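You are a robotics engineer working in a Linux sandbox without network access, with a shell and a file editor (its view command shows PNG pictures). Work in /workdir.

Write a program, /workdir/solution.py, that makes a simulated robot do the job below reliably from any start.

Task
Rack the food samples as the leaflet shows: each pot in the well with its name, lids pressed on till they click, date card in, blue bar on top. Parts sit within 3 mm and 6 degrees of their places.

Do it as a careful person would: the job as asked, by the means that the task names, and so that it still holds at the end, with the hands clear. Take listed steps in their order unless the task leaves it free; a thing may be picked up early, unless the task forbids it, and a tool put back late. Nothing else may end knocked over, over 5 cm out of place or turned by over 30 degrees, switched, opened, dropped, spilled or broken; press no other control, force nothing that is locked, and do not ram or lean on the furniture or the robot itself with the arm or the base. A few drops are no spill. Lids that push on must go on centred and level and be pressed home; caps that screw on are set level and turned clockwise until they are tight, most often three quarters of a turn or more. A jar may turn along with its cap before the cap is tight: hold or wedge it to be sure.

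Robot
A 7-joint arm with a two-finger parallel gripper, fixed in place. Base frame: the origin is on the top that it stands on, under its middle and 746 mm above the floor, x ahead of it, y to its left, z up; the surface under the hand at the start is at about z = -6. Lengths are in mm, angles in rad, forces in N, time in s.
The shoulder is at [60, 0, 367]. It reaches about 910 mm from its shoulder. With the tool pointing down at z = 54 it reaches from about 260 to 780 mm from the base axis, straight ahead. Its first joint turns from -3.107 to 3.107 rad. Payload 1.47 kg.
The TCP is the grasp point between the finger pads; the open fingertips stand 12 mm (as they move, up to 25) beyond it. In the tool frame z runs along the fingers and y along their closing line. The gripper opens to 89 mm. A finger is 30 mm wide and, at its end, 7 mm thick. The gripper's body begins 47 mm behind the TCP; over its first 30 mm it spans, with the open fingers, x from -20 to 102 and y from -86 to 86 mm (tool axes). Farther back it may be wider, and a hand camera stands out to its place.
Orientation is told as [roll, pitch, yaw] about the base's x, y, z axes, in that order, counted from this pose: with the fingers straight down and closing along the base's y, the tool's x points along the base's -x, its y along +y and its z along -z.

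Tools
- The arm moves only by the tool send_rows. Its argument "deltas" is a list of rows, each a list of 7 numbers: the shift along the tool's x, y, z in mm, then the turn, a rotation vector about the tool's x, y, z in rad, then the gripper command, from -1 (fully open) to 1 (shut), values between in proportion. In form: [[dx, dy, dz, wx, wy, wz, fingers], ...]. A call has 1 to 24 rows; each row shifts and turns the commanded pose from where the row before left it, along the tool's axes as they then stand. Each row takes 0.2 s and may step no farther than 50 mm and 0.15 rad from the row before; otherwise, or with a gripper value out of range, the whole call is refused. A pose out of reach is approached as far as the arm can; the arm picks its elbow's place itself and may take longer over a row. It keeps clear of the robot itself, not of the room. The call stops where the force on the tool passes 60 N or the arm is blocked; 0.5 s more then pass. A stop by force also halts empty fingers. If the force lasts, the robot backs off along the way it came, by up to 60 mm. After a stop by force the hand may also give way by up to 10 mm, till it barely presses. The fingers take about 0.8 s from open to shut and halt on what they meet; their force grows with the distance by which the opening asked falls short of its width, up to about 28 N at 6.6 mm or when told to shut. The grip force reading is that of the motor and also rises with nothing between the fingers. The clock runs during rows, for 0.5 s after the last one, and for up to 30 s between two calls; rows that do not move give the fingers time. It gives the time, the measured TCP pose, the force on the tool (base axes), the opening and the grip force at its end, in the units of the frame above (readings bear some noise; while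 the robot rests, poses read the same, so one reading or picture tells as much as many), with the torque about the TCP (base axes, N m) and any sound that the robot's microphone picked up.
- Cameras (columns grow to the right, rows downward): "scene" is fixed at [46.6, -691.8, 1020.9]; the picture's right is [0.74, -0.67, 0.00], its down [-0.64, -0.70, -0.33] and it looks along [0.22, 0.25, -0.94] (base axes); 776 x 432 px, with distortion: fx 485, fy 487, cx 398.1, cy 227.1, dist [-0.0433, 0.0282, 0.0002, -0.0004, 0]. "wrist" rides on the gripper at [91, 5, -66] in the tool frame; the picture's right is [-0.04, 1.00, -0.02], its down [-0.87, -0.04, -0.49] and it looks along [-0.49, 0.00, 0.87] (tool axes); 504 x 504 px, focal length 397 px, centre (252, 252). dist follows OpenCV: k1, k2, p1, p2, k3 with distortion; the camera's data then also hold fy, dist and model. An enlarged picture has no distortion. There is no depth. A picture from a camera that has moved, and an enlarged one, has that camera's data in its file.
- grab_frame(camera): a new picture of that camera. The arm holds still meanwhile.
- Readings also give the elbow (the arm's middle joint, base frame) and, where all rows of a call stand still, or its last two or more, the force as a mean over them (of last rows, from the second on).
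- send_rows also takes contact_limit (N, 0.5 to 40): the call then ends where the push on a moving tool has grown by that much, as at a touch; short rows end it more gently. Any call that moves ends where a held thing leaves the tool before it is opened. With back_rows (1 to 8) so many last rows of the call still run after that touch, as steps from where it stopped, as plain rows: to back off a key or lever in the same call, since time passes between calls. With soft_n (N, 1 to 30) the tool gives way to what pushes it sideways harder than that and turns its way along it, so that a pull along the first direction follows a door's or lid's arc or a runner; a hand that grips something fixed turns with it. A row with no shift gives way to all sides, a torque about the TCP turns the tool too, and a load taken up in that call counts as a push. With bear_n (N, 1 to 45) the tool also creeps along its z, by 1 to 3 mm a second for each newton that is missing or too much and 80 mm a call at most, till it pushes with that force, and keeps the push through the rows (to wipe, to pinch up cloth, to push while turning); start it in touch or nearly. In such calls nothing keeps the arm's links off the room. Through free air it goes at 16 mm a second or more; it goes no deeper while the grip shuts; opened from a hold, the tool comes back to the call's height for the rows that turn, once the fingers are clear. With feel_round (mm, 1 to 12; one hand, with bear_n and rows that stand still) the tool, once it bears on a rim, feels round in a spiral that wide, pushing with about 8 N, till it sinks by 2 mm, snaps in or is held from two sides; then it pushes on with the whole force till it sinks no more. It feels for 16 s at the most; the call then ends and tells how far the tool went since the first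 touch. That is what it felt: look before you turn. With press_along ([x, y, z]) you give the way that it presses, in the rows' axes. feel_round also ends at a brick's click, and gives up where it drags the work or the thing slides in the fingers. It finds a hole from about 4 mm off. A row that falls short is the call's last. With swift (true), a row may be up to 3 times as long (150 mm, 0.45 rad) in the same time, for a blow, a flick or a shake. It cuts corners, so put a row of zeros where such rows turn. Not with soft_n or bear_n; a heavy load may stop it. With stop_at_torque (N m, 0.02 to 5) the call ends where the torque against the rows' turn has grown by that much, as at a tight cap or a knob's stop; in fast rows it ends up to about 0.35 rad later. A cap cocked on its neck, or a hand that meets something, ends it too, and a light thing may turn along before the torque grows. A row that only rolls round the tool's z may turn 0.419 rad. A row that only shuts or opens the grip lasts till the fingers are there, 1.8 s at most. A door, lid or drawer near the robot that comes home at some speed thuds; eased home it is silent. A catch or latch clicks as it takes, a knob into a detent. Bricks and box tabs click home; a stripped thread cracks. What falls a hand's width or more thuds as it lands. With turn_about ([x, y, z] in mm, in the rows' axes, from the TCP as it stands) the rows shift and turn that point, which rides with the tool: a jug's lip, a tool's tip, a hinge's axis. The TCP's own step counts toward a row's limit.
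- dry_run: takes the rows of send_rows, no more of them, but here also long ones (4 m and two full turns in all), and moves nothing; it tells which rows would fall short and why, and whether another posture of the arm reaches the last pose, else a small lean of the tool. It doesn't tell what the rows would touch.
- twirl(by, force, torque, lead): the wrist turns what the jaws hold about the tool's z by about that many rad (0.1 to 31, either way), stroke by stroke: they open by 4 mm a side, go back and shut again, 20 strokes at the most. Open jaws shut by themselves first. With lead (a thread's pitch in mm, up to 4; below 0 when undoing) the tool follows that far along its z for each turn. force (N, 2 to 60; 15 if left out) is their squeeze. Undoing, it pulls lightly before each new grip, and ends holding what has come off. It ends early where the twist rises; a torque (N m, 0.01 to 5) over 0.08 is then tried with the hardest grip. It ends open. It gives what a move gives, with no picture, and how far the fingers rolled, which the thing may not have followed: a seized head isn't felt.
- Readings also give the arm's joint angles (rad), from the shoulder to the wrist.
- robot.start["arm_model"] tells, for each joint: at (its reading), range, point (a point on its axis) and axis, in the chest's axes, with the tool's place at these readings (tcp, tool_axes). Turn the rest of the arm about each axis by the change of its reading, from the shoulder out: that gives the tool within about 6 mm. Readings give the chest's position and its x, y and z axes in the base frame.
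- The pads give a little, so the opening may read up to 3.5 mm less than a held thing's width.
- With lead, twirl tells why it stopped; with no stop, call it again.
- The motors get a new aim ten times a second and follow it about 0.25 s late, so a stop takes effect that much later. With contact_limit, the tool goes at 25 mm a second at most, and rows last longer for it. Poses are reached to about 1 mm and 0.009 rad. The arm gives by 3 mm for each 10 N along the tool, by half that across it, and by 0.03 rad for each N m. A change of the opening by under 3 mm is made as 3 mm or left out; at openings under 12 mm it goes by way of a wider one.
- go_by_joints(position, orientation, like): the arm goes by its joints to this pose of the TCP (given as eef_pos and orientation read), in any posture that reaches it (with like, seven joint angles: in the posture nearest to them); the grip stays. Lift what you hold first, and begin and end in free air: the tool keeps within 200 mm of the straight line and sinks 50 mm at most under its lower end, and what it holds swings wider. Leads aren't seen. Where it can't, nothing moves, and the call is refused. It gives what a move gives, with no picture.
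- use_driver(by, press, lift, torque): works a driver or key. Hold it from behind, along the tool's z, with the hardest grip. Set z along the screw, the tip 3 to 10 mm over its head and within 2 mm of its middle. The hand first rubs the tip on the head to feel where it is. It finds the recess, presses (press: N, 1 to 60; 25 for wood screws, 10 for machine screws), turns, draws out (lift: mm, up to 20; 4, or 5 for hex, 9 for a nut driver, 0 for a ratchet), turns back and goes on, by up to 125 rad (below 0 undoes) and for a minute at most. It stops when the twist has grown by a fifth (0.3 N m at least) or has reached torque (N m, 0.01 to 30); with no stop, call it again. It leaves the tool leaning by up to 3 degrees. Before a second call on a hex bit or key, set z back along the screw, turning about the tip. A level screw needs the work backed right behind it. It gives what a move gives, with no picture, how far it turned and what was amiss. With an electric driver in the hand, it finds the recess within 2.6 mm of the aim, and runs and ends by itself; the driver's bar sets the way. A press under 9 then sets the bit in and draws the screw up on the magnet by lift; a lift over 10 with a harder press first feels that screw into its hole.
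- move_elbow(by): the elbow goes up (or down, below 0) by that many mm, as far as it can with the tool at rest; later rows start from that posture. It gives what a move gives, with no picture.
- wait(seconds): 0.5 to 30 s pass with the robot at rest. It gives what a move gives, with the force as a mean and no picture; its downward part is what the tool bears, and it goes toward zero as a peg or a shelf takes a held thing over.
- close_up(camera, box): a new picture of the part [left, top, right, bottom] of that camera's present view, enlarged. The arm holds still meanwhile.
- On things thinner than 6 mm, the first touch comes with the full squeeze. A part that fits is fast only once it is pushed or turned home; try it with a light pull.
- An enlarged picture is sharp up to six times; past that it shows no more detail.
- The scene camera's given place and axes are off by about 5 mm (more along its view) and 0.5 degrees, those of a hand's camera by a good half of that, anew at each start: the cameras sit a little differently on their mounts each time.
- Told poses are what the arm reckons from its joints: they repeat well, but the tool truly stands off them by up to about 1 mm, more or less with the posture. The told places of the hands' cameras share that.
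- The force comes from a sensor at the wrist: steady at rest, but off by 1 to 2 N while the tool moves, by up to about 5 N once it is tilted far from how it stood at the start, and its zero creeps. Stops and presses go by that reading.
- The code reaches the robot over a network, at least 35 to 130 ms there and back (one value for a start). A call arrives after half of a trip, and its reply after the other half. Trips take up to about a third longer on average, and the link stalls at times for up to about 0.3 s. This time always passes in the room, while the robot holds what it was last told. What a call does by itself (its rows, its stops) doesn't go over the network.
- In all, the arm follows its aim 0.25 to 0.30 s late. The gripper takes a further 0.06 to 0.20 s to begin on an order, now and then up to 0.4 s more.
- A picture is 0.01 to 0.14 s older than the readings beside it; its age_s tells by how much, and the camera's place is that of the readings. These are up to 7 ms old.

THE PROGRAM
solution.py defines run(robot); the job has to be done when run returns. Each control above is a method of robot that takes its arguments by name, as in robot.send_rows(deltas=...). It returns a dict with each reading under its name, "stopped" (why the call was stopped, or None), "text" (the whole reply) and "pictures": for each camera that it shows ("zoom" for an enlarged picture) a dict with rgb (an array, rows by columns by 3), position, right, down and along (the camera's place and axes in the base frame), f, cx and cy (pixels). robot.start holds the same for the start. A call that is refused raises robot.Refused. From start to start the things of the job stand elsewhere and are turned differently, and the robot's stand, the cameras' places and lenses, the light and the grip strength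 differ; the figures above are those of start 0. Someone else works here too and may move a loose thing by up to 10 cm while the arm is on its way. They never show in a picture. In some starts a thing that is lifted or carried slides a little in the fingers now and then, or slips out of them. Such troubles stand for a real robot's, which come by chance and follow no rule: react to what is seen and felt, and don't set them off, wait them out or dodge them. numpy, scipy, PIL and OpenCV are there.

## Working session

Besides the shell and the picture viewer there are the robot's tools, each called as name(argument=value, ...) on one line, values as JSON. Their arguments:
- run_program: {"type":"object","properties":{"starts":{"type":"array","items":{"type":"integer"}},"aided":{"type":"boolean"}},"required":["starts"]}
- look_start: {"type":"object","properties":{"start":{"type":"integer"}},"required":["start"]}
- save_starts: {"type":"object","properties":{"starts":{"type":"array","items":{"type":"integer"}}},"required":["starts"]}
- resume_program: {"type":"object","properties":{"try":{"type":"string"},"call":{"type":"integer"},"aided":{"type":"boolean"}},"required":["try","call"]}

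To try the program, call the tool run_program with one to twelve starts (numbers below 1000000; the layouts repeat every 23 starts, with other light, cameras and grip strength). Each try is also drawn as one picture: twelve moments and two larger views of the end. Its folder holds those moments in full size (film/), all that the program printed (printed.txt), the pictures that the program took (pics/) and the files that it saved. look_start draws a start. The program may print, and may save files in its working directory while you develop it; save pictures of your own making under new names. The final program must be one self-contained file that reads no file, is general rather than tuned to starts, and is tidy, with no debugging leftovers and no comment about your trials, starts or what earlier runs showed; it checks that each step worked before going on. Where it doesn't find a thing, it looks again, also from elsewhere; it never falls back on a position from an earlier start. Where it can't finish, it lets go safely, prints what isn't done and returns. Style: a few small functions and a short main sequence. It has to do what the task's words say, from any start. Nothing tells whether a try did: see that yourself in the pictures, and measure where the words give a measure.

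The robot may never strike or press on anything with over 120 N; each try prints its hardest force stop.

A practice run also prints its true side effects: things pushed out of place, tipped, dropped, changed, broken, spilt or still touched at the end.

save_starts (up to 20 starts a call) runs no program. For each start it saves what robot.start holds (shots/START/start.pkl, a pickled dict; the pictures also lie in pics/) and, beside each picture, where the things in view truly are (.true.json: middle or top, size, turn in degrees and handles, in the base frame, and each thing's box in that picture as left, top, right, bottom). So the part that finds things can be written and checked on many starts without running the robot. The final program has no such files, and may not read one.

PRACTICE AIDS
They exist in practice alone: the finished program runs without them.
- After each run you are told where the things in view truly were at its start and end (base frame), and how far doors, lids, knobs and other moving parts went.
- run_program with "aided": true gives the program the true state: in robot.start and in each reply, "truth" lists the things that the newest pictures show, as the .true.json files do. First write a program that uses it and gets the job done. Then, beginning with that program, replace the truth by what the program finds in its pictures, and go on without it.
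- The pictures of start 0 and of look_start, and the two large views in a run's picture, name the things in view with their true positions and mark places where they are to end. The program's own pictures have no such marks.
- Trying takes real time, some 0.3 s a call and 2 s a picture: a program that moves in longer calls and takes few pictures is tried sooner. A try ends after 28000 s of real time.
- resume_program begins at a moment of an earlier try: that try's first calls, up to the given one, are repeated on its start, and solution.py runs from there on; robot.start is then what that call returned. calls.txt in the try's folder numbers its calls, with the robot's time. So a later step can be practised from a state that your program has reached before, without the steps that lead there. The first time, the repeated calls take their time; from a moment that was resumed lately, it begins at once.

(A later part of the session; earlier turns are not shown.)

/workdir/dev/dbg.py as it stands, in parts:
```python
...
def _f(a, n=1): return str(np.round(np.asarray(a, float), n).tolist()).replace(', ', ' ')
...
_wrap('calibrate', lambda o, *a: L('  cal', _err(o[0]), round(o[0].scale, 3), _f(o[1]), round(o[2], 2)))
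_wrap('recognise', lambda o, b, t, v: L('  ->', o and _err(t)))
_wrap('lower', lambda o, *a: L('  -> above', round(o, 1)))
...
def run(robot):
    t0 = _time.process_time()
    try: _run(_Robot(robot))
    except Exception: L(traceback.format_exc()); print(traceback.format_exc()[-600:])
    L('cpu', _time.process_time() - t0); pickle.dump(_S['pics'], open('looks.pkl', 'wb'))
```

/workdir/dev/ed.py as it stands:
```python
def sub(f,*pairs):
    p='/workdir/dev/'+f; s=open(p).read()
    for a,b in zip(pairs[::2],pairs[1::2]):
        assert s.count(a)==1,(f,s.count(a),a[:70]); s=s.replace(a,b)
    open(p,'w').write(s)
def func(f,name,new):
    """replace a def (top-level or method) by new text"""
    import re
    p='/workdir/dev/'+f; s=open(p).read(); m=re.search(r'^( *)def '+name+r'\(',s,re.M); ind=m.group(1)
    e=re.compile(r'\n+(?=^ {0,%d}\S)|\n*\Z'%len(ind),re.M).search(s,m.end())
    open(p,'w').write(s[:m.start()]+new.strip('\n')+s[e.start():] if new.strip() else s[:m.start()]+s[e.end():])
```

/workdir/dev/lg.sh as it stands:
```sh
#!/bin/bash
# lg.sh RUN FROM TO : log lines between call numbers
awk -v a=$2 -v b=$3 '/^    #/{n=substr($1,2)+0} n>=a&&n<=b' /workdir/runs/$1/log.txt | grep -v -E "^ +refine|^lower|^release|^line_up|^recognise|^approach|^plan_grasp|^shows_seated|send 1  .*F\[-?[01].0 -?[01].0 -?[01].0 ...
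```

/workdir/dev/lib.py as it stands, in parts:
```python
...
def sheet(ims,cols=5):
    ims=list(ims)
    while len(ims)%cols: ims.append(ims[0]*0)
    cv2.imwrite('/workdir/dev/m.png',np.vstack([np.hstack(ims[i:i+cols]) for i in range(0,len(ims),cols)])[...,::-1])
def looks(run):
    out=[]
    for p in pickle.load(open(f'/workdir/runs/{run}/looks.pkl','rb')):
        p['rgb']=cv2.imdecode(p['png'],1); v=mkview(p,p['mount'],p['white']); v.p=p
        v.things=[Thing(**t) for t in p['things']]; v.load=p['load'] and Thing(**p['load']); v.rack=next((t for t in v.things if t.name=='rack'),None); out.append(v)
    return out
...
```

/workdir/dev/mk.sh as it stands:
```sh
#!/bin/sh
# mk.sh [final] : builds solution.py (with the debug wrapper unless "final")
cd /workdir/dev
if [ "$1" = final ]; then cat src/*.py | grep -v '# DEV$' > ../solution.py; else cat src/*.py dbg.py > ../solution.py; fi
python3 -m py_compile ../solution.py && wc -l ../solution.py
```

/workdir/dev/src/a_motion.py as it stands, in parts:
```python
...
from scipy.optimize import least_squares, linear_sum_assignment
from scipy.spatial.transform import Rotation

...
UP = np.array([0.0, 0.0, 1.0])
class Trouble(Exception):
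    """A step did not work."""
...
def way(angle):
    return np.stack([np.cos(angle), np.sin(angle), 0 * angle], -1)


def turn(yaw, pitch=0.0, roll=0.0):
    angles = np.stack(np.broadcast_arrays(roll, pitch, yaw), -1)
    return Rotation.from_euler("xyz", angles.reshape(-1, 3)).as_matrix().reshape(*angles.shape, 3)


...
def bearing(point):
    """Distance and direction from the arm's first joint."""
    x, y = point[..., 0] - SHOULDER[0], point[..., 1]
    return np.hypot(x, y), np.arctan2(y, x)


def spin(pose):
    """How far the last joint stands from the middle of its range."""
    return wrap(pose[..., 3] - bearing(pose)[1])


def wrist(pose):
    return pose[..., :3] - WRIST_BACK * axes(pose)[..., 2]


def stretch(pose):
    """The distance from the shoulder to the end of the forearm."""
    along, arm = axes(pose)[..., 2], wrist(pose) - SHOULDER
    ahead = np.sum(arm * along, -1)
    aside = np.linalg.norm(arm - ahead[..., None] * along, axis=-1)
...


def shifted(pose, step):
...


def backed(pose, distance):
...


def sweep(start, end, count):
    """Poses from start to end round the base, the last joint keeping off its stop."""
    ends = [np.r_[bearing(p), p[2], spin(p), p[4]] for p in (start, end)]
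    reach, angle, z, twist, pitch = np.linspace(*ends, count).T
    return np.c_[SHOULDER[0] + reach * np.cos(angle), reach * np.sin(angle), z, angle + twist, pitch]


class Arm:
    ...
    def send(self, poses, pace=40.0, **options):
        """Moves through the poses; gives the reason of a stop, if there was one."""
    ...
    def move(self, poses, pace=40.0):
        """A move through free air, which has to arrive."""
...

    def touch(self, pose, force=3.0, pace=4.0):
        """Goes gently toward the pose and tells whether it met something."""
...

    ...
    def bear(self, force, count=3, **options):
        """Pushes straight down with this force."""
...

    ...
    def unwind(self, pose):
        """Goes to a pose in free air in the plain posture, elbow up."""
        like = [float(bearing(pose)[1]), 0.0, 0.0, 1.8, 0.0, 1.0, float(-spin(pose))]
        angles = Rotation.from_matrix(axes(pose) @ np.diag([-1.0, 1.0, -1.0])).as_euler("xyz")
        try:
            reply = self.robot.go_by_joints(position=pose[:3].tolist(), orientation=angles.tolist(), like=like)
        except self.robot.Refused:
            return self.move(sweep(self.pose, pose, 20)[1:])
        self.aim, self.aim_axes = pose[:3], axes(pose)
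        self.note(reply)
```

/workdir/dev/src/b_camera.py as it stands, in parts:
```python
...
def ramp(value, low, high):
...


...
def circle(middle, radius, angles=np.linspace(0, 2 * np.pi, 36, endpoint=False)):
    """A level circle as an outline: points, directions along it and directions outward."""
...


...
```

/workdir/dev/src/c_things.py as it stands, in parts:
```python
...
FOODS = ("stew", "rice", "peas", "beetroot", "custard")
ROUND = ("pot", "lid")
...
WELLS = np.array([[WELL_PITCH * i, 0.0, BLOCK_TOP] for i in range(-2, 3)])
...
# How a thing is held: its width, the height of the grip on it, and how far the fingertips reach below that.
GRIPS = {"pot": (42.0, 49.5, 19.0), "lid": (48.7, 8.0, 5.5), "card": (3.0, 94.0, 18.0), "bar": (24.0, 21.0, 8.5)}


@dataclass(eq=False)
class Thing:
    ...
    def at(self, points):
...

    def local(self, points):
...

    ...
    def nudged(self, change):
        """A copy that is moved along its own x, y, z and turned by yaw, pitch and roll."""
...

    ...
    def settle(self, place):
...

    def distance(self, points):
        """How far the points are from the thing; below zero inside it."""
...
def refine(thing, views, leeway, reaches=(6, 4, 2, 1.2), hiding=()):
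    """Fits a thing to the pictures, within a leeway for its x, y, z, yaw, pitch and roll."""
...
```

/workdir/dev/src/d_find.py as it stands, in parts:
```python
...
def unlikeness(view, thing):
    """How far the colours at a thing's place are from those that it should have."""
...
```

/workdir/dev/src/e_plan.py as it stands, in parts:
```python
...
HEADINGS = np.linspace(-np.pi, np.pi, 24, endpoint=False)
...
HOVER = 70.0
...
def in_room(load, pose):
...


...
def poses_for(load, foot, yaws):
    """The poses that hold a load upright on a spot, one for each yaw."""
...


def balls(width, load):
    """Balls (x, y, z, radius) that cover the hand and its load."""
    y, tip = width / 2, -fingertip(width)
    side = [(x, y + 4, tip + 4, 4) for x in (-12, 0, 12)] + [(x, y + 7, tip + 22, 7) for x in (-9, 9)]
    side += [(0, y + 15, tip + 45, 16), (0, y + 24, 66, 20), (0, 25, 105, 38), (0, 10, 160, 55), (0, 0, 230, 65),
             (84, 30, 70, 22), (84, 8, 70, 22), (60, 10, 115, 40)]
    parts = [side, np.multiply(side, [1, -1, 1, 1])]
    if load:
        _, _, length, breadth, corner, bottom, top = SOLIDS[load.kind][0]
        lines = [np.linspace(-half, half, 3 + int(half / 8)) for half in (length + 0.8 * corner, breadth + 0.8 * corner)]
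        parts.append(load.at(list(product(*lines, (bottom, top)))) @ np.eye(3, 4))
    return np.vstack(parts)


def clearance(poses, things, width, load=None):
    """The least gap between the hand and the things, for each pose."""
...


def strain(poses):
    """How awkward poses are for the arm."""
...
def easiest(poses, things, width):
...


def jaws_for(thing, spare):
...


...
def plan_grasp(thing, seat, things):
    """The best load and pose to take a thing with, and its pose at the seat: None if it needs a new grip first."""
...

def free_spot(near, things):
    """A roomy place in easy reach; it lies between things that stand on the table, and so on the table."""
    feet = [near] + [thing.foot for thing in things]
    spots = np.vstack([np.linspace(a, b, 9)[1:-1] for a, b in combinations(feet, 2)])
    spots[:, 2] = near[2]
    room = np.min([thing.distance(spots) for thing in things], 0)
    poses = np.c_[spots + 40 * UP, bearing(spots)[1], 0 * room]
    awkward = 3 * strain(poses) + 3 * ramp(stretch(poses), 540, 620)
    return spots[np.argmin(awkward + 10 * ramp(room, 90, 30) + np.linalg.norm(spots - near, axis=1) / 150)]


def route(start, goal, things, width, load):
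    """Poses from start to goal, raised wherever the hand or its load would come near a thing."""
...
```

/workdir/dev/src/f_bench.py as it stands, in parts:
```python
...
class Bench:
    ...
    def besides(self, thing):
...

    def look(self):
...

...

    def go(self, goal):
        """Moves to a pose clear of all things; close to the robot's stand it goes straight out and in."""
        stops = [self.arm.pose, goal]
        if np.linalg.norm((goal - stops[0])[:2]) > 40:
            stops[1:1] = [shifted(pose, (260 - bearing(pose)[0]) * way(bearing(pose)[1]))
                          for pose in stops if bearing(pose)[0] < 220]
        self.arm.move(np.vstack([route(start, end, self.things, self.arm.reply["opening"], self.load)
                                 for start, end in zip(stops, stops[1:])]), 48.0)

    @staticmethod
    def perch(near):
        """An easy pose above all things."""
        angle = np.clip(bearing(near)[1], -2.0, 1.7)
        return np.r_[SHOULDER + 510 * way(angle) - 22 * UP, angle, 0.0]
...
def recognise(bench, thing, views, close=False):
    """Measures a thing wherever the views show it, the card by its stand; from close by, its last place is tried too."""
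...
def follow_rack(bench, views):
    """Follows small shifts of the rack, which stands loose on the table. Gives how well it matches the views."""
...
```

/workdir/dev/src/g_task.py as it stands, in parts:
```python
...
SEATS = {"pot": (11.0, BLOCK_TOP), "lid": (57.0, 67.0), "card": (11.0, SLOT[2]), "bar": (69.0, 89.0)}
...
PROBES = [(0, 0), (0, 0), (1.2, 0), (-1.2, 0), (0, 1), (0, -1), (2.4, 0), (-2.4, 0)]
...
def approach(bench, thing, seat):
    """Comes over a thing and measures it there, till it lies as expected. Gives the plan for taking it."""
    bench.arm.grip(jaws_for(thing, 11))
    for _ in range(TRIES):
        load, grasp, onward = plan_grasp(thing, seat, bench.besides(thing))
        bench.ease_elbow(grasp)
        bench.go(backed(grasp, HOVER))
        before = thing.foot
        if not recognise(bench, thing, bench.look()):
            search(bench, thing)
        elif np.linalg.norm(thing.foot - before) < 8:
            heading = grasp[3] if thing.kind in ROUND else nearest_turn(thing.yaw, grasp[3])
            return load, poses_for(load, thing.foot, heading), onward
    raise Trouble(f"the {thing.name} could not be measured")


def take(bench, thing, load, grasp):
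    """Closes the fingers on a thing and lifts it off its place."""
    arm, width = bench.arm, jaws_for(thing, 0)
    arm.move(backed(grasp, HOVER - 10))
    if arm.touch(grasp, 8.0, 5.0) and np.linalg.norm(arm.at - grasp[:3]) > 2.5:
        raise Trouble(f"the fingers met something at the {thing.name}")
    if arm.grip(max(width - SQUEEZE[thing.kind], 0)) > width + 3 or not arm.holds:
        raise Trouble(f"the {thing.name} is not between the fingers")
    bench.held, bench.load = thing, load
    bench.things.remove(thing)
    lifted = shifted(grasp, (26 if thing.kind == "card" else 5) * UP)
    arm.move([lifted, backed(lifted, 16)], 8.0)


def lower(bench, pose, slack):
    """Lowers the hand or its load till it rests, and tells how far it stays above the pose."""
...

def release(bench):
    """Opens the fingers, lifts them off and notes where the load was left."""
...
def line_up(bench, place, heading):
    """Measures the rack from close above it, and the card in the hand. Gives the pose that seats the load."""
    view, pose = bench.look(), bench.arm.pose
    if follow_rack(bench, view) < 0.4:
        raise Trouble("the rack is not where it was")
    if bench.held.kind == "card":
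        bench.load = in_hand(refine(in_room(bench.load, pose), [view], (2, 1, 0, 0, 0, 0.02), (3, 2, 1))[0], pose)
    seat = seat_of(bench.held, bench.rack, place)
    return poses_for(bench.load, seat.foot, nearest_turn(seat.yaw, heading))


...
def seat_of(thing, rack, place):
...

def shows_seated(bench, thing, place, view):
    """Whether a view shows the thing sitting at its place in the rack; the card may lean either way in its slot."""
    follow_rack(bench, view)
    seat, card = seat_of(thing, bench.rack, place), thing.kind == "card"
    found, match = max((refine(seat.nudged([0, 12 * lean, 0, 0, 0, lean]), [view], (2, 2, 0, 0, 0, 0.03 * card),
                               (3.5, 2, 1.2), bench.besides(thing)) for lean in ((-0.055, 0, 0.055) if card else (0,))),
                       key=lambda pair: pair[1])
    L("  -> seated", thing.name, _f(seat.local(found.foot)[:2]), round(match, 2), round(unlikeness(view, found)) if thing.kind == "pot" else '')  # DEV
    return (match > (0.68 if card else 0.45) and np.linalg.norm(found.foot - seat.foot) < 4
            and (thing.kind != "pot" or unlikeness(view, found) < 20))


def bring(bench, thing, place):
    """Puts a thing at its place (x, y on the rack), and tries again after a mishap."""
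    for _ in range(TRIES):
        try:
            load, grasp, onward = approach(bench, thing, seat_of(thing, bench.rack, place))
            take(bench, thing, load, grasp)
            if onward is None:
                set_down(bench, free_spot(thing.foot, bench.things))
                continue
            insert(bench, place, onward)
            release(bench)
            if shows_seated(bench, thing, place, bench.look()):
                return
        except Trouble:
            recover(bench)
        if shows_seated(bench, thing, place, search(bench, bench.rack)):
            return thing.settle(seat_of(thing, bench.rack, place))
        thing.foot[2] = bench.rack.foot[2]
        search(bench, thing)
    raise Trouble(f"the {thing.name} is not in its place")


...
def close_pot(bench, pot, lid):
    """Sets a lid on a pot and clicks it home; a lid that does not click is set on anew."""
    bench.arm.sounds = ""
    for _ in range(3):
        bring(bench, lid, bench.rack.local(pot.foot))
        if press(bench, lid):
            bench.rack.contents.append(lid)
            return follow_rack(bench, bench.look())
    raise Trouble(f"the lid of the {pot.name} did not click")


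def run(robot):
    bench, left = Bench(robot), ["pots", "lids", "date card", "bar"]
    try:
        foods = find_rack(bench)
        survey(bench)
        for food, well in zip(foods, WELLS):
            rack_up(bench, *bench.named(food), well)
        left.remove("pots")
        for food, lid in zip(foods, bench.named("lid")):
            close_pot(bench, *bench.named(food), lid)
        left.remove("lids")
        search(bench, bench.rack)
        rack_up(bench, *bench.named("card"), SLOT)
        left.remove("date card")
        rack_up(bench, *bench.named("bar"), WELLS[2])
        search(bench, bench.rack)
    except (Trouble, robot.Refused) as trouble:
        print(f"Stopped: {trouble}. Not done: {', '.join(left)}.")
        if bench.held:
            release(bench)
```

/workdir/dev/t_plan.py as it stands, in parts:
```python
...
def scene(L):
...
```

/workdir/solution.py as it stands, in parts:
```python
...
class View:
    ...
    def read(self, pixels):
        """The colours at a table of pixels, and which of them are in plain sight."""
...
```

```bash
cd /workdir/dev && ./lg.sh 019_start15 96 140 | cut -c1-230; grep "#131" ../runs/019_start15/log.txt | cut -c1-400
```

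```text
-> [796.21 393.21 56.16 0.52 0.9] stretch 632 spin 0 regrasp
#98 send 10  t150 [748 365.2 99] [0 0.9 -2.62] F[-1 0 0] w63.7/0 q[0.4 1.2 0.2 1.4 0.1 -0.3 -0.3]  
look 22 #100
-> err[0.5 -0.2 -0.2] tilt 0/0 true 0
take beetroot beetroot
#102 send 13 cl8 t155 [795.1 394.6 55.9] [0 0.9 -2.62] F[0 0 0] w63.7/0 q[0.5 1.5 0.1 0.8 0.2 -0.1 -0.2]  
#103 send 1  t157 [795.2 394.3 56.1] [0 0.9 -2.62] F[0 0 0] w40.8/17 q[0.5 1.5 0.1 0.8 0.2 -0.1 -0.2]  
#104 send 4  t158 [784.7 388.2 71.5] [0 0.9 -2.62] F[-1 0 -1] w40.8/17 q[0.5 1.4 0.1 1 0.2 -0.2 -0.3]  
set_down
#105 send 24  t161 [655.6 407.4 141.4] [0 0.9 -2.74] F[-1 0 0] w35.9/0 q[0.8 0.9 -0.1 1.7 0.5 -0.4 -0.2]  STOP stopped in row 8: the held thing left the tool
!! TROUBLE in set_down the hand did not arrive (stopped in row 8: the held thing left the tool
recover
#107 send 5  t164 [605.3 385.6 184.5] [0 0.9 -2.74] F[0 0 0] w53.3/0 q[0.9 0.7 -0.1 2 0.6 -0.5 -0.2]  
search rack
#109 send 9  t167 [475.5 294.5 345.3] [0 0 -2.52] F[0 0 0] w53.3/0 q[1.5 0.2 -0.9 1.8 0.2 1.2 -0.1]  
#110 go_b 0  t169 [476.9 257.5 344.9] [0 0.51 -2.59] F[0 0 0] w53.3/0 q[0.6 -0.2 0 2.4 0 0.4 0]  
moved beetroot sample pot [807, 401, 25] [732, 408, 25] tilt 0
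look 23 #112
-> err[-0.1 -0.2 0] tilt 0/0 true 0 dyaw 0.1
-> seated beetroot [-1 -0.2] 0.69 44
search beetroot
#113 go_b 0  t174 [605.4 371.6 342.1] [0 0.58 -2.55] F[0 0 0] w53.3/0 q[1.1 0.3 -0.6 1.9 0.4 0.4 -0.3]  
look 24 #115
-> err[-0.4 -0.4 -0.2] tilt 0/0 true 0
-> [727.78 405.37 54.22 0.52 0.5] stretch 611 spin 0 regrasp
#117 go_b 0  t179 [495.4 265.1 344.6] [0 0 -2.6] F[0 0 0] w63.2/0 q[0.5 0.1 0 1.8 0 1.2 0]  
#118 send 11  t182 [699.2 389.1 115.9] [0 0.5 -2.62] F[0 0 0] w63.2/0 q[0.5 1 0 1.4 0 0.3 0.1]  
look 25 #120
-> err[-0.2 -0.2 -0.2] tilt 0/0 true 0
take beetroot beetroot
#122 send 13 cl8 t187 [728.1 405.6 54.4] [0 0.5 -2.62] F[0 0 0] w63.2/0 q[0.5 1.2 0 1.1 0 0.3 0.1]  
#123 send 1  t188 [728 405.6 54.4] [0 0.5 -2.62] F[-1 0 0] w40.3/18 q[0.5 1.2 0 1.1 0 0.3 0.1]  
#124 send 4  t189 [721 401.8 73.2] [0 0.5 -2.62] F[0 0 0] w40.3/18 q[0.5 1.2 0 1.2 0 0.3 0.1]  
set_down
#125 send 24  t195 [308.5 328.8 86.1] [0 0.5 -3.14] F[0 0 0] w40/17 q[2.1 0.6 -1 2.6 -0.3 0 1.6]  
#126 send 16 cl4 t199 [308.7 330 56.5] [0 0.5 -3.14] F[-1 0 0] w40/17 q[2 0.7 -0.9 2.6 -0.3 -0.1 1.6]  TOUCH 15
-> above 2.3
#128 send 5  t201 [308.7 330 56.4] [0 0.5 -3.14] F[-1 0 0] w53.3/0 q[2 0.7 -0.9 2.6 -0.3 -0.1 1.6]  STOP stopped in row 1: the arm was blocked (arm near the robot's body)
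-> [313.27 330 51.05 0.79 0] stretch 347 spin -0.1 
#131 send 10  t204 [308.7 330 56.4] [0 0.5 -3.14] F[-1 0 0] w63.2/0 q[2 0.7 -0.9 2.6 -0.3 -0.1 1.6]  STOP stopped in row 1: the arm was blocked (arm near the robot's body)
!! TROUBLE in approach the hand did not arrive (stopped in row 1: the arm was blocked (arm near the robot's body)
recover
#133 send 3  t206 [308.8 330 56.4] [0 0.5 -3.14] F[-1 0 0] w75.1/0 q[2 0.7 -0.9 2.6 -0.3 -0.1 1.6]  STOP stopped in row 1: the arm was blocked (arm near the robot's body)
search rack
#135 send 12  t210 [365.9 407.6 344.8] [0 0 -2.22] F[0 0 0] w75.1/0 q[1.5 0.1 -0.6 1.8 0.1 1.2 -0.1]  
#136 go_b 0  t212 [476.4 257.8 344.7] [0 0.51 -2.59] F[0 0 0] w75.1/0 q[0.6 -0.2 -0.1 2.4 0 0.4 0]  
moved beetroot sample pot [732, 408, 25] [313, 330, 25] tilt 0
look 26 #138
-> err[0 -0.3 0] tilt 0/0 true 0 dyaw 0.1
-> seated beetroot [-1.1 -0.2] 0.69 43
search beetroot
#139 go_b 0  t216 [294.1 308 347] [0 0.46 -2.23] F[0 0 0] w75.1/0 q[0.1 -0.8 0.7 2.6 0.8 0.8 -0.6]  
look 27 #141
-> err[-1.5 -2.1 -0.2] tilt 0/0 true 0
    #131 send 10  t204 [308.7 330.0 56.4] [0.0 0.5 -3.14] F[-1.0 -0.0 -0.0] w63.2/0 q[2.0 0.7 -0.9 2.6 -0.3 -0.1 1.6]  STOP stopped in row 1: the arm was blocked (arm near the robot's body); the commanded pose is now the measured one
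```

```bash
cd /workdir/dev && cat > e1.py <<'E'
from ed import *
sub('src/a_motion.py','from scipy.spatial.transform','from scipy.sparse.csgraph import dijkstra\nfrom scipy.spatial import cKDTree\nfrom scipy.spatial.transform',
 'def sweep(start, end, count):','def sweep(start, end, count=20):','sweep(self.pose, pose, 20)','sweep(self.pose, pose)')
sub('src/c_things.py','''"bar": (24.0, 21.0, 8.5)}
''','''"bar": (24.0, 21.0, 8.5)}
# How far it may slide down between the fingers and still be held.
HANGS = {"pot": 25.0, "lid": 11.0, "card": 32.0, "bar": 18.0}
''')
sub('src/e_plan.py','product(*lines, (bottom, top))','product(*lines, (bottom - HANGS[load.kind], bottom, top))')
func('src/e_plan.py','free_spot','''def room_at(points, things):
    return np.min([thing.distance(points) for thing in things], 0)


def free_spot(near, pitch, things):
    """A roomy place in easy reach at this pitch; it lies between things on the table, and so on the table."""
    feet = [near] + [thing.foot for thing in things]
    spots = np.vstack([np.linspace(a, b, 9)[1:-1] for a, b in combinations(feet, 2)])
    spots[:, 2] = near[2]
    awkward = ((bearing(spots)[0] - 490 - 140 * pitch) / 70) ** 2
    return spots[np.argmin(awkward + 10 * ramp(room_at(spots, things), 90, 30) + np.linalg.norm(spots - near, axis=1) / 100)]


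def lane(start, goal, things):
    """Points at the height of start that lead to goal, round the things and over them by the shortest way."""
    lines = [np.arange(min(ends) - 160, max(ends) + 160, 10.0) for ends in zip(start[:2], goal[:2])]
    points = np.vstack([[*goal[:2], start[2]], start, list(product(*lines, start[2:]))]) + 0.0
    points[2:, :2] += 0.1
    radius = bearing(points)[0]
    toll = (1 + sum(6 * ramp(room_at(points + height * UP, things), 55, 15) for height in (5, 55))
            + 60 * ramp(radius, 300, 100) + 10 * ramp(radius, 680, 900))
    tree = cKDTree(points)
    links = tree.sparse_distance_matrix(tree, 23.0, output_type="coo_matrix")
    links.data *= toll[links.row] + toll[links.col]
    onward, path = dijkstra(links, indices=0, return_predecessors=True)[1], [1]
    while path[-1]:
        path.append(onward[path[-1]])
    return points[path]


def lengths(steps):
    return np.r_[0, np.cumsum(steps)]


def low_carry(start, goal, things, load, table):
    """Poses that carry a round thing just above the table, where it would stay upright if it fell."""
    first, last = in_room(load, start).foot, in_room(load, goal).foot
    feet = lane(np.r_[first[:2], table], last, things)
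    gone = lengths(np.linalg.norm(np.diff(feet, axis=0), axis=1))
    feet[:, 2] = np.max([feet[:, 2] + 21, first[2] - np.maximum(gone - 60, 0), last[2] - np.maximum(gone[-1] - gone - 60, 0)], 0)
    twists = [spin(pose) + bearing(pose)[1] - bearing(foot)[1] for pose, foot in ((start, first), (goal, last))]
    return poses_for(load, feet.T, bearing(feet)[1] + np.interp(gone, gone[[0, -1]], twists))
''')
func('src/e_plan.py','route','''def route(poses, things, width, load):
    """Evenly spaced poses along these, raised wherever the hand or its load would come near a thing."""
    stride, margin = (20.0, 10.0) if load else (38.0, 35.0)
    steps = np.diff(poses, axis=0)
    gone = lengths(np.maximum(np.linalg.norm(steps[:, :3], axis=1), 280 * np.hypot(*steps[:, 3:].T)))
    lifts, index = np.arange(0.0, 300.0, 10.0), np.arange(2 + int(gone[-1] / stride))
    path = np.stack([np.interp(index * gone[-1] / index[-1], gone, column) for column in poses.T], 1)
    if not load and len(path) > 4:
        path[:, 2] = np.maximum(path[:, 2], 130)
    gaps = clearance(shifted(path[:, None], lifts[:, None] * UP), things, width, load)
    wanted = np.minimum(gaps[0, 0] + 0.25 * stride * index, gaps[-1, 0] + 0.25 * stride * index[::-1])
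    wanted = np.minimum(np.minimum(wanted, margin), gaps.max(1)) - 0.5
    need = lifts[np.argmax(gaps >= wanted[:, None], 1)]
    path[:, 2] += np.max(need - stride * np.maximum(np.abs(index - index[:, None]) - 1, 0), 1)
    beyond_reach = np.minimum(np.maximum(stretch(path) - 632, 0), 10 * np.minimum(index, index[::-1]))
    path[:, :3] -= beyond_reach[:, None] * way(bearing(path)[1])
    return np.vstack([path, poses[-1]])
''')
func('src/f_bench.py','go','''    def go(self, goal):
        """Moves to a pose clear of all things; close to the robot's stand it goes straight out and in."""
        stops = [self.arm.pose, goal]
        if np.linalg.norm((goal - stops[0])[:2]) < 40:
            legs = [sweep(*stops)]
        elif self.load and self.load.kind in ROUND:
            legs = [low_carry(*stops, self.things, self.load, self.rack.foot[2])]
        else:
            stops[1:1] = [shifted(pose, (260 - bearing(pose)[0]) * way(bearing(pose)[1]))
                          for pose in stops if bearing(pose)[0] < 220]
            legs = map(sweep, stops, stops[1:])
        self.arm.move(np.vstack([route(leg, self.things, self.arm.reply["opening"], self.load) for leg in legs]), 48.0)
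''')
sub('src/g_task.py','recognise(bench, thing, bench.look())','recognise(bench, thing, [bench.look()], close=True)',
 '(26 if thing.kind','(42 if thing.kind','follow_rack(bench, view) < 0.4','follow_rack(bench, [view]) < 0.4',
 'free_spot(thing.foot, bench.things)','free_spot(thing.foot, load.pitch, bench.things)','return follow_rack(bench, bench.look())','return follow_rack(bench, [bench.look()])')
func('src/g_task.py','insert','''def looks_deep(bench, place, rise):
    """Whether the load looks more like being down in its seat than on the rim; it may have slid in the fingers."""
    seat, view = seat_of(bench.held, bench.rack, place), bench.look()
    deep, high = (refine(seat.nudged([0, 0, z, 0, 0, 0]), [view], (1, 1, 0, 0, 0, 0), (3, 1.5), bench.things)[1] for z in (0, rise))
    return deep > high


def insert(bench, place, pose):
    """Brings the load over its seat and lowers it till it rests at the right depth."""
    arm, kind = bench.arm, bench.held.kind
    rise = bench.rack.scale * np.diff(SEATS[kind])[0]
    bench.go(shifted(pose, (rise + HANGS[kind] + 7) * UP))
    for x, y in PROBES if kind == "card" else PROBES[:2]:
        pose = shifted(line_up(bench, place, pose[3]), turn(pose[3]) @ [x, y, 0])
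        arm.move(shifted(pose, (arm.at[2] - pose[2]) * UP), 10.0)
        above = lower(bench, pose, 8)
        if above > 3 and kind != "card":
            arm.bear(6, feel_round=4)
            L("  feel:", arm.reply["text"][:400])  # DEV
            above = arm.at[2] - pose[2]
        if above > -4.5 and (above < 0.6 * rise or looks_deep(bench, place, rise)):
            return
        arm.send(shifted(arm.pose, (max(rise - above, 0) + 8) * UP), 10.0)
    raise Trouble(f"the {bench.held.name} did not go in")
''')
func('src/g_task.py','shows_seated','''def shows_seated(bench, thing, place, views):
    """Whether the views show the thing sitting at its place in the rack; the card may lean either way in its slot."""
    follow_rack(bench, views)
    seat, card = seat_of(thing, bench.rack, place), thing.kind == "card"
    found, match = max((refine(seat.nudged([0, 12 * lean, 0, 0, 0, lean]), views, (2, 2, 0, 0, 0, 0.03 * card),
                               (3.5, 2, 1.2), bench.besides(thing)) for lean in ((-0.055, 0, 0.055) if card else (0,))),
                       key=lambda pair: pair[1])
    L("  -> seated", thing.name, _f(seat.local(found.foot)[:2]), round(match, 2), round(min(unlikeness(view, found) for view in views)) if thing.kind == "pot" else '')  # DEV
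    return (match > (0.68 if card else 0.45) and np.linalg.norm(found.foot - seat.foot) < 4.5
            and (thing.kind != "pot" or min(unlikeness(view, found) for view in views) < 20))
''')
sub('src/g_task.py','''            if shows_seated(bench, thing, place, bench.look()):
                return
''','''            if shows_seated(bench, thing, place, [bench.look()]):
                thing.foot[2] = seat_of(thing, bench.rack, place).foot[2]
                return
''','''            return thing.settle(seat_of(thing, bench.rack, place))
''','''            thing.settle(seat_of(thing, bench.rack, place))
            return
''','''        if bench.held:
            release(bench)
''','''        let_go(bench)
''','''def run(robot):''','''def let_go(bench):
    """Sets the load down on whatever is under it, and lifts the hand clear."""
    if bench.held:
        depth = in_room(bench.load, bench.arm.pose).foot[2] - bench.rack.foot[2]
        bench.arm.touch(shifted(bench.arm.pose, -depth * UP))
        release(bench)
    bench.arm.touch(backed(bench.arm.pose, HOVER), 10.0)


def run(robot):''')
E
python3 e1.py; cat > t9.py <<'E'
from t_plan import *
ims=[]
for L in map(int,sys.argv[1:]):
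    rack,things=scene(L); n=0; t0=time.time(); k=.42
    g=np.stack(np.meshgrid(np.arange(-600,580,1/k),np.arange(400,-400,-1/k),4.),-1)[:,:,0]
    im=np.dstack([(room_at(rack.at(g),things)>0)*110+145]*3).astype(np.uint8)
    px=lambda p:tuple(((rack.local(p)[:2]-[-600,400])*[k,-k]).round().astype(int).tolist())
    for t in things[4:-2]:
        if t.kind=='pot': p=WELLS[FOODS.index(t.name)]
        else: p=WELLS[n]; n+=1
        seat=seat_of(t,rack,p); things.remove(t)
        for _ in range(2):
            load,gr,po=plan_grasp(t,seat,things); st=backed(shifted(gr,5*UP),16)
            if po is None:
                t.foot=free_spot(t.foot,load.pitch,things); goal=shifted(easiest(poses_for(load,t.foot,HEADINGS),things,jaws_for(t,6))[1],32*UP)
            else: goal=shifted(po,(np.diff(SEATS[t.kind])[0]+HANGS[t.kind]+7)*UP)
            P=route(low_carry(st,goal,things,load,rack.foot[2]),things,jaws_for(t,0),load); F=np.array([in_room(load,q).foot for q in P])
            if strain(P).max()>100: print(L,t.name,'barred',stretch(P).min().round(),stretch(P).max().round(),bearing(wrist(P))[0].min().round())
            for f in F: h=f[2]-rack.foot[2]; cv2.circle(im,px(f),2,(0,150,0) if h<35 else (0,0,255) if h<90 else (255,0,0),-1)
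            if po is not None: break
        things.append(seat)
    ims.append(im)
sheet(ims,3)
E
python3 t9.py 5 6 15 18 21 22
```

```text
(no output)
```

View /workdir/dev/m.png

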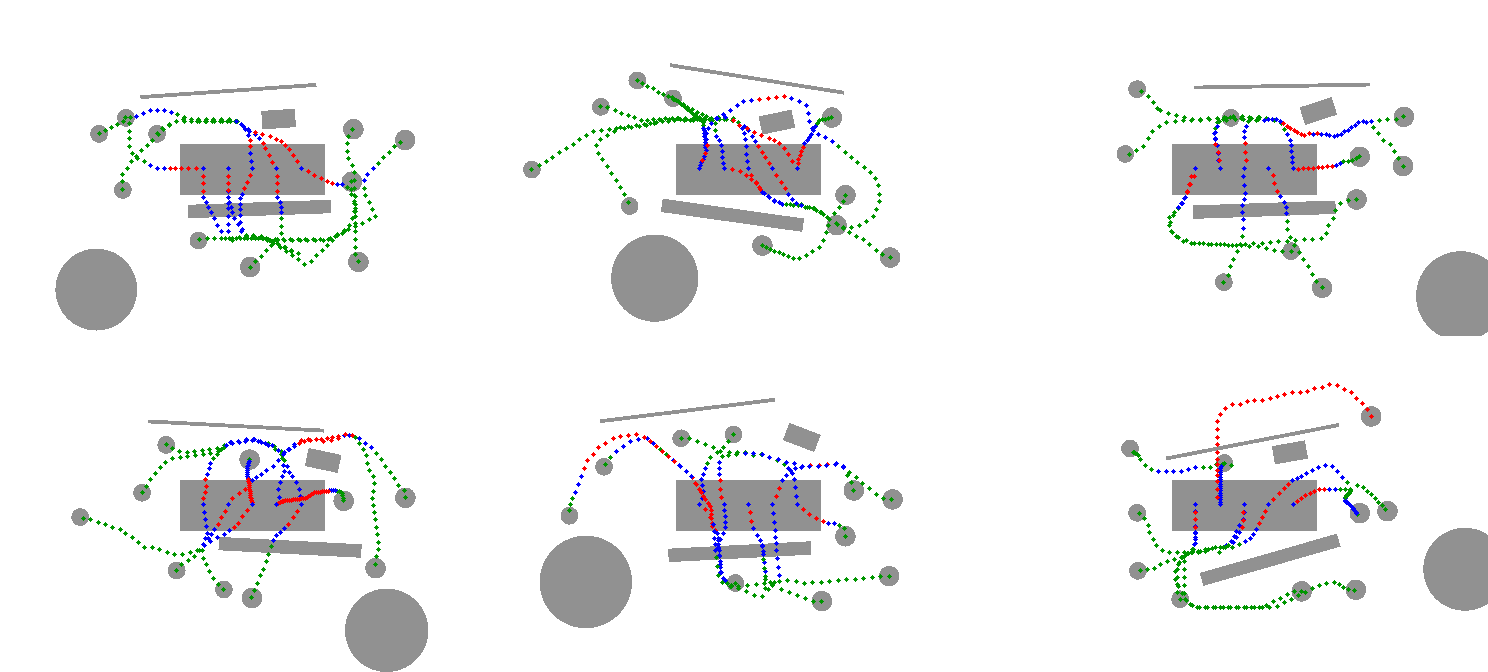

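```bash
cd /workdir/dev && cat > e1.py <<'E'
from ed import *
func('src/e_plan.py','lane','''def lane(start, goal, things):
    """Points on the table from start to goal: round the things where that is not far, and wide of the tall ones."""
    lines = [np.arange(min(ends) - 165, max(ends) + 165, 10.0) for ends in zip(start[:2], goal[:2])]
    points = np.vstack([[*goal[:2], start[2]], start, list(product(*lines, start[2:]))])
    radius = bearing(points)[0]
    toll = 1 + 60 * ramp(radius, 300, 100) + 5 * ramp(radius, 680, 900)
    for height, berth, weight in ((5, 45, 4), (50, 50, 8), (85, 70, 16), (280, 165, 600)):
        toll += weight * ramp(room_at(points + height * UP, things), berth, 15)
    tree = cKDTree(points)
    links = tree.sparse_distance_matrix(tree, 23.0, output_type="coo_matrix")
    links.data *= toll[links.row] + toll[links.col]
    onward, path = dijkstra(links, indices=0, return_predecessors=True)[1], [1]
    while path[-1]:
        path.append(onward[path[-1]])
    return points[path]
''')
sub('src/e_plan.py','''    feet[:, 2] = np.max([feet[:, 2] + 21, first[2] - np.maximum(gone - 60, 0), last[2] - np.maximum(gone[-1] - gone - 60, 0)], 0)
''','''    slopes = [end[2] - 1.5 * np.maximum(apart - 45, 0) for end, apart in ((first, gone), (last, gone[-1] - gone))]
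    feet[:, 2] = np.maximum(np.max(slopes, 0), table + 21)
''')
E
python3 e1.py; python3 t9.py 5 6 15 18 21 22
```

```text
(no output)
```

View /workdir/dev/m.png

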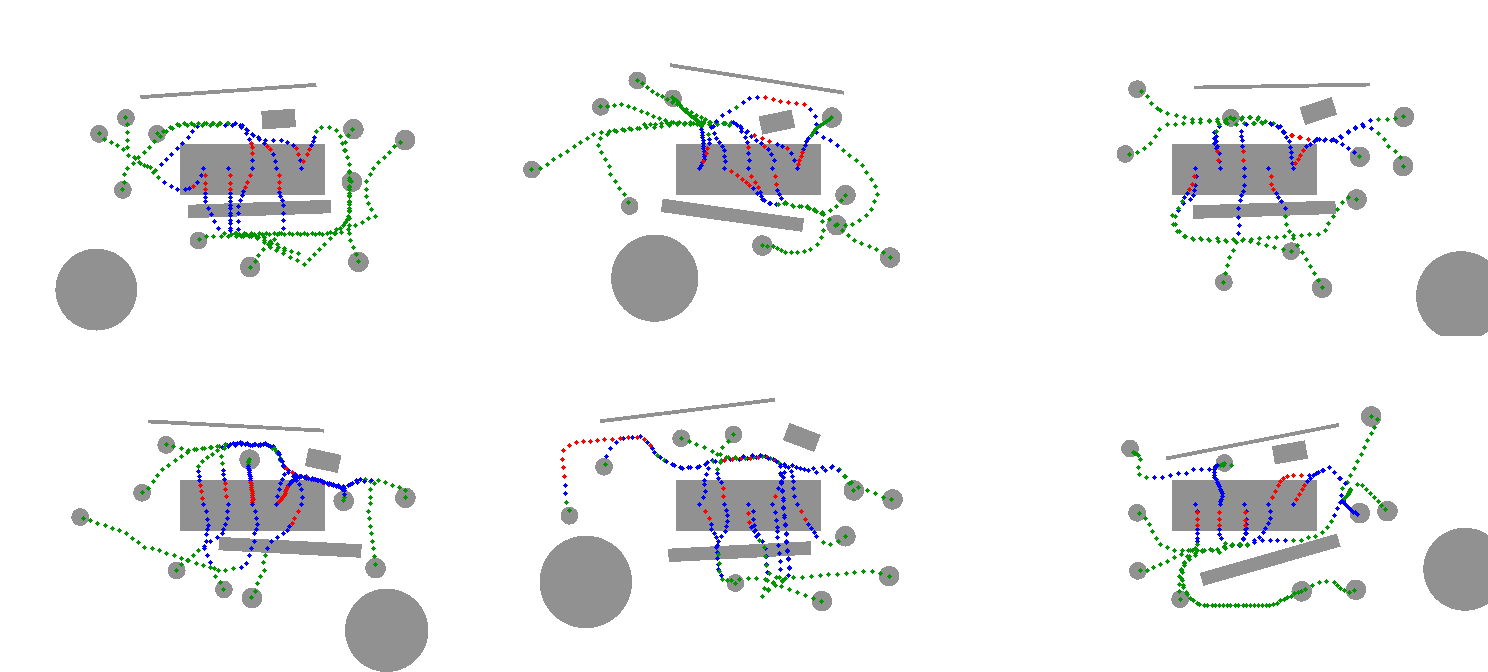

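```bash
cd /workdir/dev && cat > e1.py <<'E'
from ed import *
sub('src/e_plan.py','''    awkward = ((bearing(spots)[0] - 490 - 140 * pitch) / 70) ** 2
    return spots[np.argmin(awkward + 10 * ramp(room_at(spots, things), 90, 30) + np.linalg.norm(spots - near, axis=1) / 100)]''',
'''    awkward = ((bearing(spots)[0] - 490 - 160 * pitch) / 60) ** 2 + 25 * ramp(room_at(spots, things), 90, 25) ** 3
    return spots[np.argmin(awkward + np.linalg.norm(spots - near, axis=1) / 50)]''')
E
python3 e1.py; python3 t9.py $(seq 0 22) ; ./mk.sh
```

```text
1298 ../solution.py
```

run_program(starts=[22], aided=true)

```text
start 22: the program ran to its end; ended at 51 s after 44 calls; force stops 0; side effects: none; picture: runs/020_start22/film.png
truly, at the start (base frame, mm): sample rack middle [558.0, -162.0, 38.0], turned -180.0 degrees; stew sample pot middle [828.0, 4.0, 20.0], turned -167.0 degrees; rice sample pot middle [609.0, -269.0, 20.0], turned 152.0 degrees; peas sample pot middle [721.0, 76.0, 20.0], turned -11.0 degrees; beetroot sample pot middle [830.0, -143.0, 20.0], turned -114.0 degrees; custard sample pot middle [848.0, -306.0, 20.0], turned 135.0 degrees; date card middle [443.0, -298.0, 53.0], turned -170.0 degrees; keeper bar middle [493.0, -24.0, 7.0], turned -164.0 degrees; pot lid middle [413.0, 56.0, -2.0], turned -111.0 degrees; pot lid middle [237.0, -387.0, -2.0], turned -95.0 degrees; pot lid middle [276.0, 52.0, -2.0], turned -32.0 degrees; pot lid middle [266.0, -142.0, -2.0], turned 6.0 degrees; pot lid middle [196.0, -147.0, -2.0], turned 166.0 degrees
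truly, at the end (base frame, mm): sample rack middle [558.0, -162.0, 38.0], turned -180.0 degrees; stew sample pot middle [828.0, 4.0, 20.0], turned -167.0 degrees; rice sample pot middle [609.0, -269.0, 20.0], turned 152.0 degrees; peas sample pot middle [721.0, 76.0, 20.0], turned -11.0 degrees; beetroot sample pot middle [830.0, -143.0, 20.0], turned -114.0 degrees; custard sample pot middle [848.0, -306.0, 20.0], turned 135.0 degrees; date card middle [443.0, -298.0, 53.0], turned -170.0 degrees; keeper bar middle [493.0, -24.0, 7.0], turned -164.0 degrees; pot lid middle [413.0, 56.0, -2.0], turned -111.0 degrees; pot lid middle [237.0, -387.0, -2.0], turned -95.0 degrees; pot lid middle [276.0, 52.0, -2.0], turned -32.0 degrees; pot lid middle [266.0, -142.0, -2.0], turned 6.0 degrees; pot lid middle [196.0, -147.0, -2.0], turned 166.0 degrees
run
    try: _run(_Robot(robot))
         ~~~~^^^^^^^^^^^^^^^
  File "solution.py", line 1208, in run
    survey(bench)
    ~~~~~~^^^^^^^
  File "solution.py", line 1266, in inner
    try: out = fn(*a, **k)
               ~~^^^^^^^^^
  File "solution.py", line 949, in survey
    for thing in spot(views, bench.rack, kind, bench.things):
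                 ~~~~^^^^^^^^^^^^^^^^^^^^^^^^^^^^^^^^^^^^^^^
  File "solution.py", line 654, in spot
    if score > SURE[kind] and all(other.distance(thing.foot) > 10 for other in things):
               ~~~~^^^^^^
TypeError: 'float' object is not subscriptable
```

```bash
cd /workdir/dev && sed -i 's/SURE\[kind\]/SURE/' src/d_find.py && sed -i "s/^_wrap('recognise', lambda o, b, t, v:/_wrap('recognise', lambda o, b, t, *a:/; s/traceback.format_exc()\[-600:\]/traceback.format_exc()[-300:]/" dbg.py && ./mk.sh && python3 -m pyflakes ../solution.py 2>&1 | head -5
```

```text
1298 ../solution.py
python3.13: No module named pyflakes
```

run_program(starts=[22], aided=true)

```text
start 22: the program ran to its end; ended at 51 s after 44 calls; force stops 0; side effects: none; picture: runs/021_start22/film.png
truly, at the start (base frame, mm): sample rack middle [558.0, -162.0, 38.0], turned -180.0 degrees; stew sample pot middle [828.0, 4.0, 20.0], turned -167.0 degrees; rice sample pot middle [609.0, -269.0, 20.0], turned 152.0 degrees; peas sample pot middle [721.0, 76.0, 20.0], turned -11.0 degrees; beetroot sample pot middle [830.0, -143.0, 20.0], turned -114.0 degrees; custard sample pot middle [848.0, -306.0, 20.0], turned 135.0 degrees; date card middle [443.0, -298.0, 53.0], turned -170.0 degrees; keeper bar middle [493.0, -24.0, 7.0], turned -164.0 degrees; pot lid middle [413.0, 56.0, -2.0], turned -111.0 degrees; pot lid middle [237.0, -387.0, -2.0], turned -95.0 degrees; pot lid middle [276.0, 52.0, -2.0], turned -32.0 degrees; pot lid middle [266.0, -142.0, -2.0], turned 6.0 degrees; pot lid middle [196.0, -147.0, -2.0], turned 166.0 degrees
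truly, at the end (base frame, mm): sample rack middle [558.0, -162.0, 38.0], turned -180.0 degrees; stew sample pot middle [828.0, 4.0, 20.0], turned -167.0 degrees; rice sample pot middle [609.0, -269.0, 20.0], turned 152.0 degrees; peas sample pot middle [721.0, 76.0, 20.0], turned -11.0 degrees; beetroot sample pot middle [830.0, -143.0, 20.0], turned -114.0 degrees; custard sample pot middle [848.0, -306.0, 20.0], turned 135.0 degrees; date card middle [443.0, -298.0, 53.0], turned -170.0 degrees; keeper bar middle [493.0, -24.0, 7.0], turned -164.0 degrees; pot lid middle [413.0, 56.0, -2.0], turned -111.0 degrees; pot lid middle [237.0, -387.0, -2.0], turned -95.0 degrees; pot lid middle [276.0, 52.0, -2.0], turned -32.0 degrees; pot lid middle [266.0, -142.0, -2.0], turned 6.0 degrees; pot lid middle [196.0, -147.0, -2.0], turned 166.0 degrees
rvey', lambda o, b: L('  ', [(t.name, _f(t.foot[:2], 0), round(float(getattr(t, 'score', 0)), 2)) for t in b.things]))
                                                                            ~~~~~^^^^^^^^^^^^^^^^^^^^^^^^
TypeError: float() argument must be a string or a real number, not 'tuple'
```

```bash
cd /workdir/dev && python3 brief.py '021_*'
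```

```text
021_start22  rack [] | #43 TypeError: float() argument must be a string or a real number, not 'tuple'
```

```bash
cd /workdir/dev && sed -i "s/round(float(getattr(t, 'score', 0)), 2))/getattr(t, 'score', 0))/" dbg.py && cat > smoke.py <<'E'
# smoke.py : runs ../solution.py against a fake robot that replays recorded pictures (catches crashes only)
import pickle,os,sys,copy,numpy as np,cv2
from scipy.spatial.transform import Rotation as R
os.makedirs('/tmp/smoke',exist_ok=True); os.chdir('/tmp/smoke')
G={'__name__':'__main__'}; exec(compile(open('/workdir/solution.py').read(),'solution.py','exec'),G)
P=pickle.load(open('/workdir/runs/019_start1/looks.pkl','rb'))
class Fake:
    class Refused(Exception): pass
    def __init__(s):
        s.start=pickle.load(open('/workdir/shots/1/start.pkl','rb')); s.p=np.array(s.start['eef_pos']); s.o=R.from_euler('xyz',s.start['orientation']); s.w=88.9; s.i=0; s.start.setdefault('stopped',None)
    def r(s,stop=None): return dict(s.start,eef_pos=s.p.tolist(),orientation=s.o.as_euler('xyz').tolist(),opening=s.w+3,stopped=stop,heard='snap',text='')
    def send_rows(s,deltas,**k):
        F=R.from_matrix(np.diag([-1.,1,-1])); assert 0<len(deltas)<=24
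        for d in deltas:
            assert np.linalg.norm(d[:3])<=50 and np.linalg.norm(d[3:6])<=.15 and abs(d[6])<=1 and all(type(x) is float for x in d)
            s.p=s.p+(s.o*F).apply(d[:3]); s.o=s.o*F*R.from_rotvec(d[3:6])*F.inv(); s.w=44.45*(1-d[6])
        if k.get('contact_limit')==4: s.p[2]+=8+np.random.choice([0,0,16]); return s.r('touch')
        return s.r()
    def go_by_joints(s,position,orientation,like): s.p=np.array(position); s.o=R.from_euler('xyz',orientation); return s.r()
    def grab_frame(s,camera):
        p=P[min(s.i,13+s.i%40)]; s.i+=1
        return dict(pictures={'wrist':dict({k:p[k] for k in('position','right','down','along','f','cx','cy')},rgb=cv2.imdecode(p['png'],1))},truth=p['truth'])
def force(name,val):
    f=G[name]; n={}
    def g(b,*a,**k):
        key=getattr(a[0],'kind',''); n[key]=n.get(key,0)+1
        if n[key]<3:
            old=[(t,dict(t.__dict__)) for t in b.things]; f(b,*a,**k)
            for t,d in old: t.__dict__.update(d)
        return val()
    G[name]=g
np.random.seed(1)
force('recognise',lambda:np.random.rand()>.15); force('follow_rack',lambda:1.); force('shows_seated',lambda:np.random.rand()>.2); force('looks_deep',lambda:np.random.rand()>.5)
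G['run'](Fake()); print('smoke done')
E
./mk.sh && time python3 smoke.py
```

```text
1298 ../solution.py
smoke done
real	0m29.167s
user	0m29.247s
sys	0m0.938s
```

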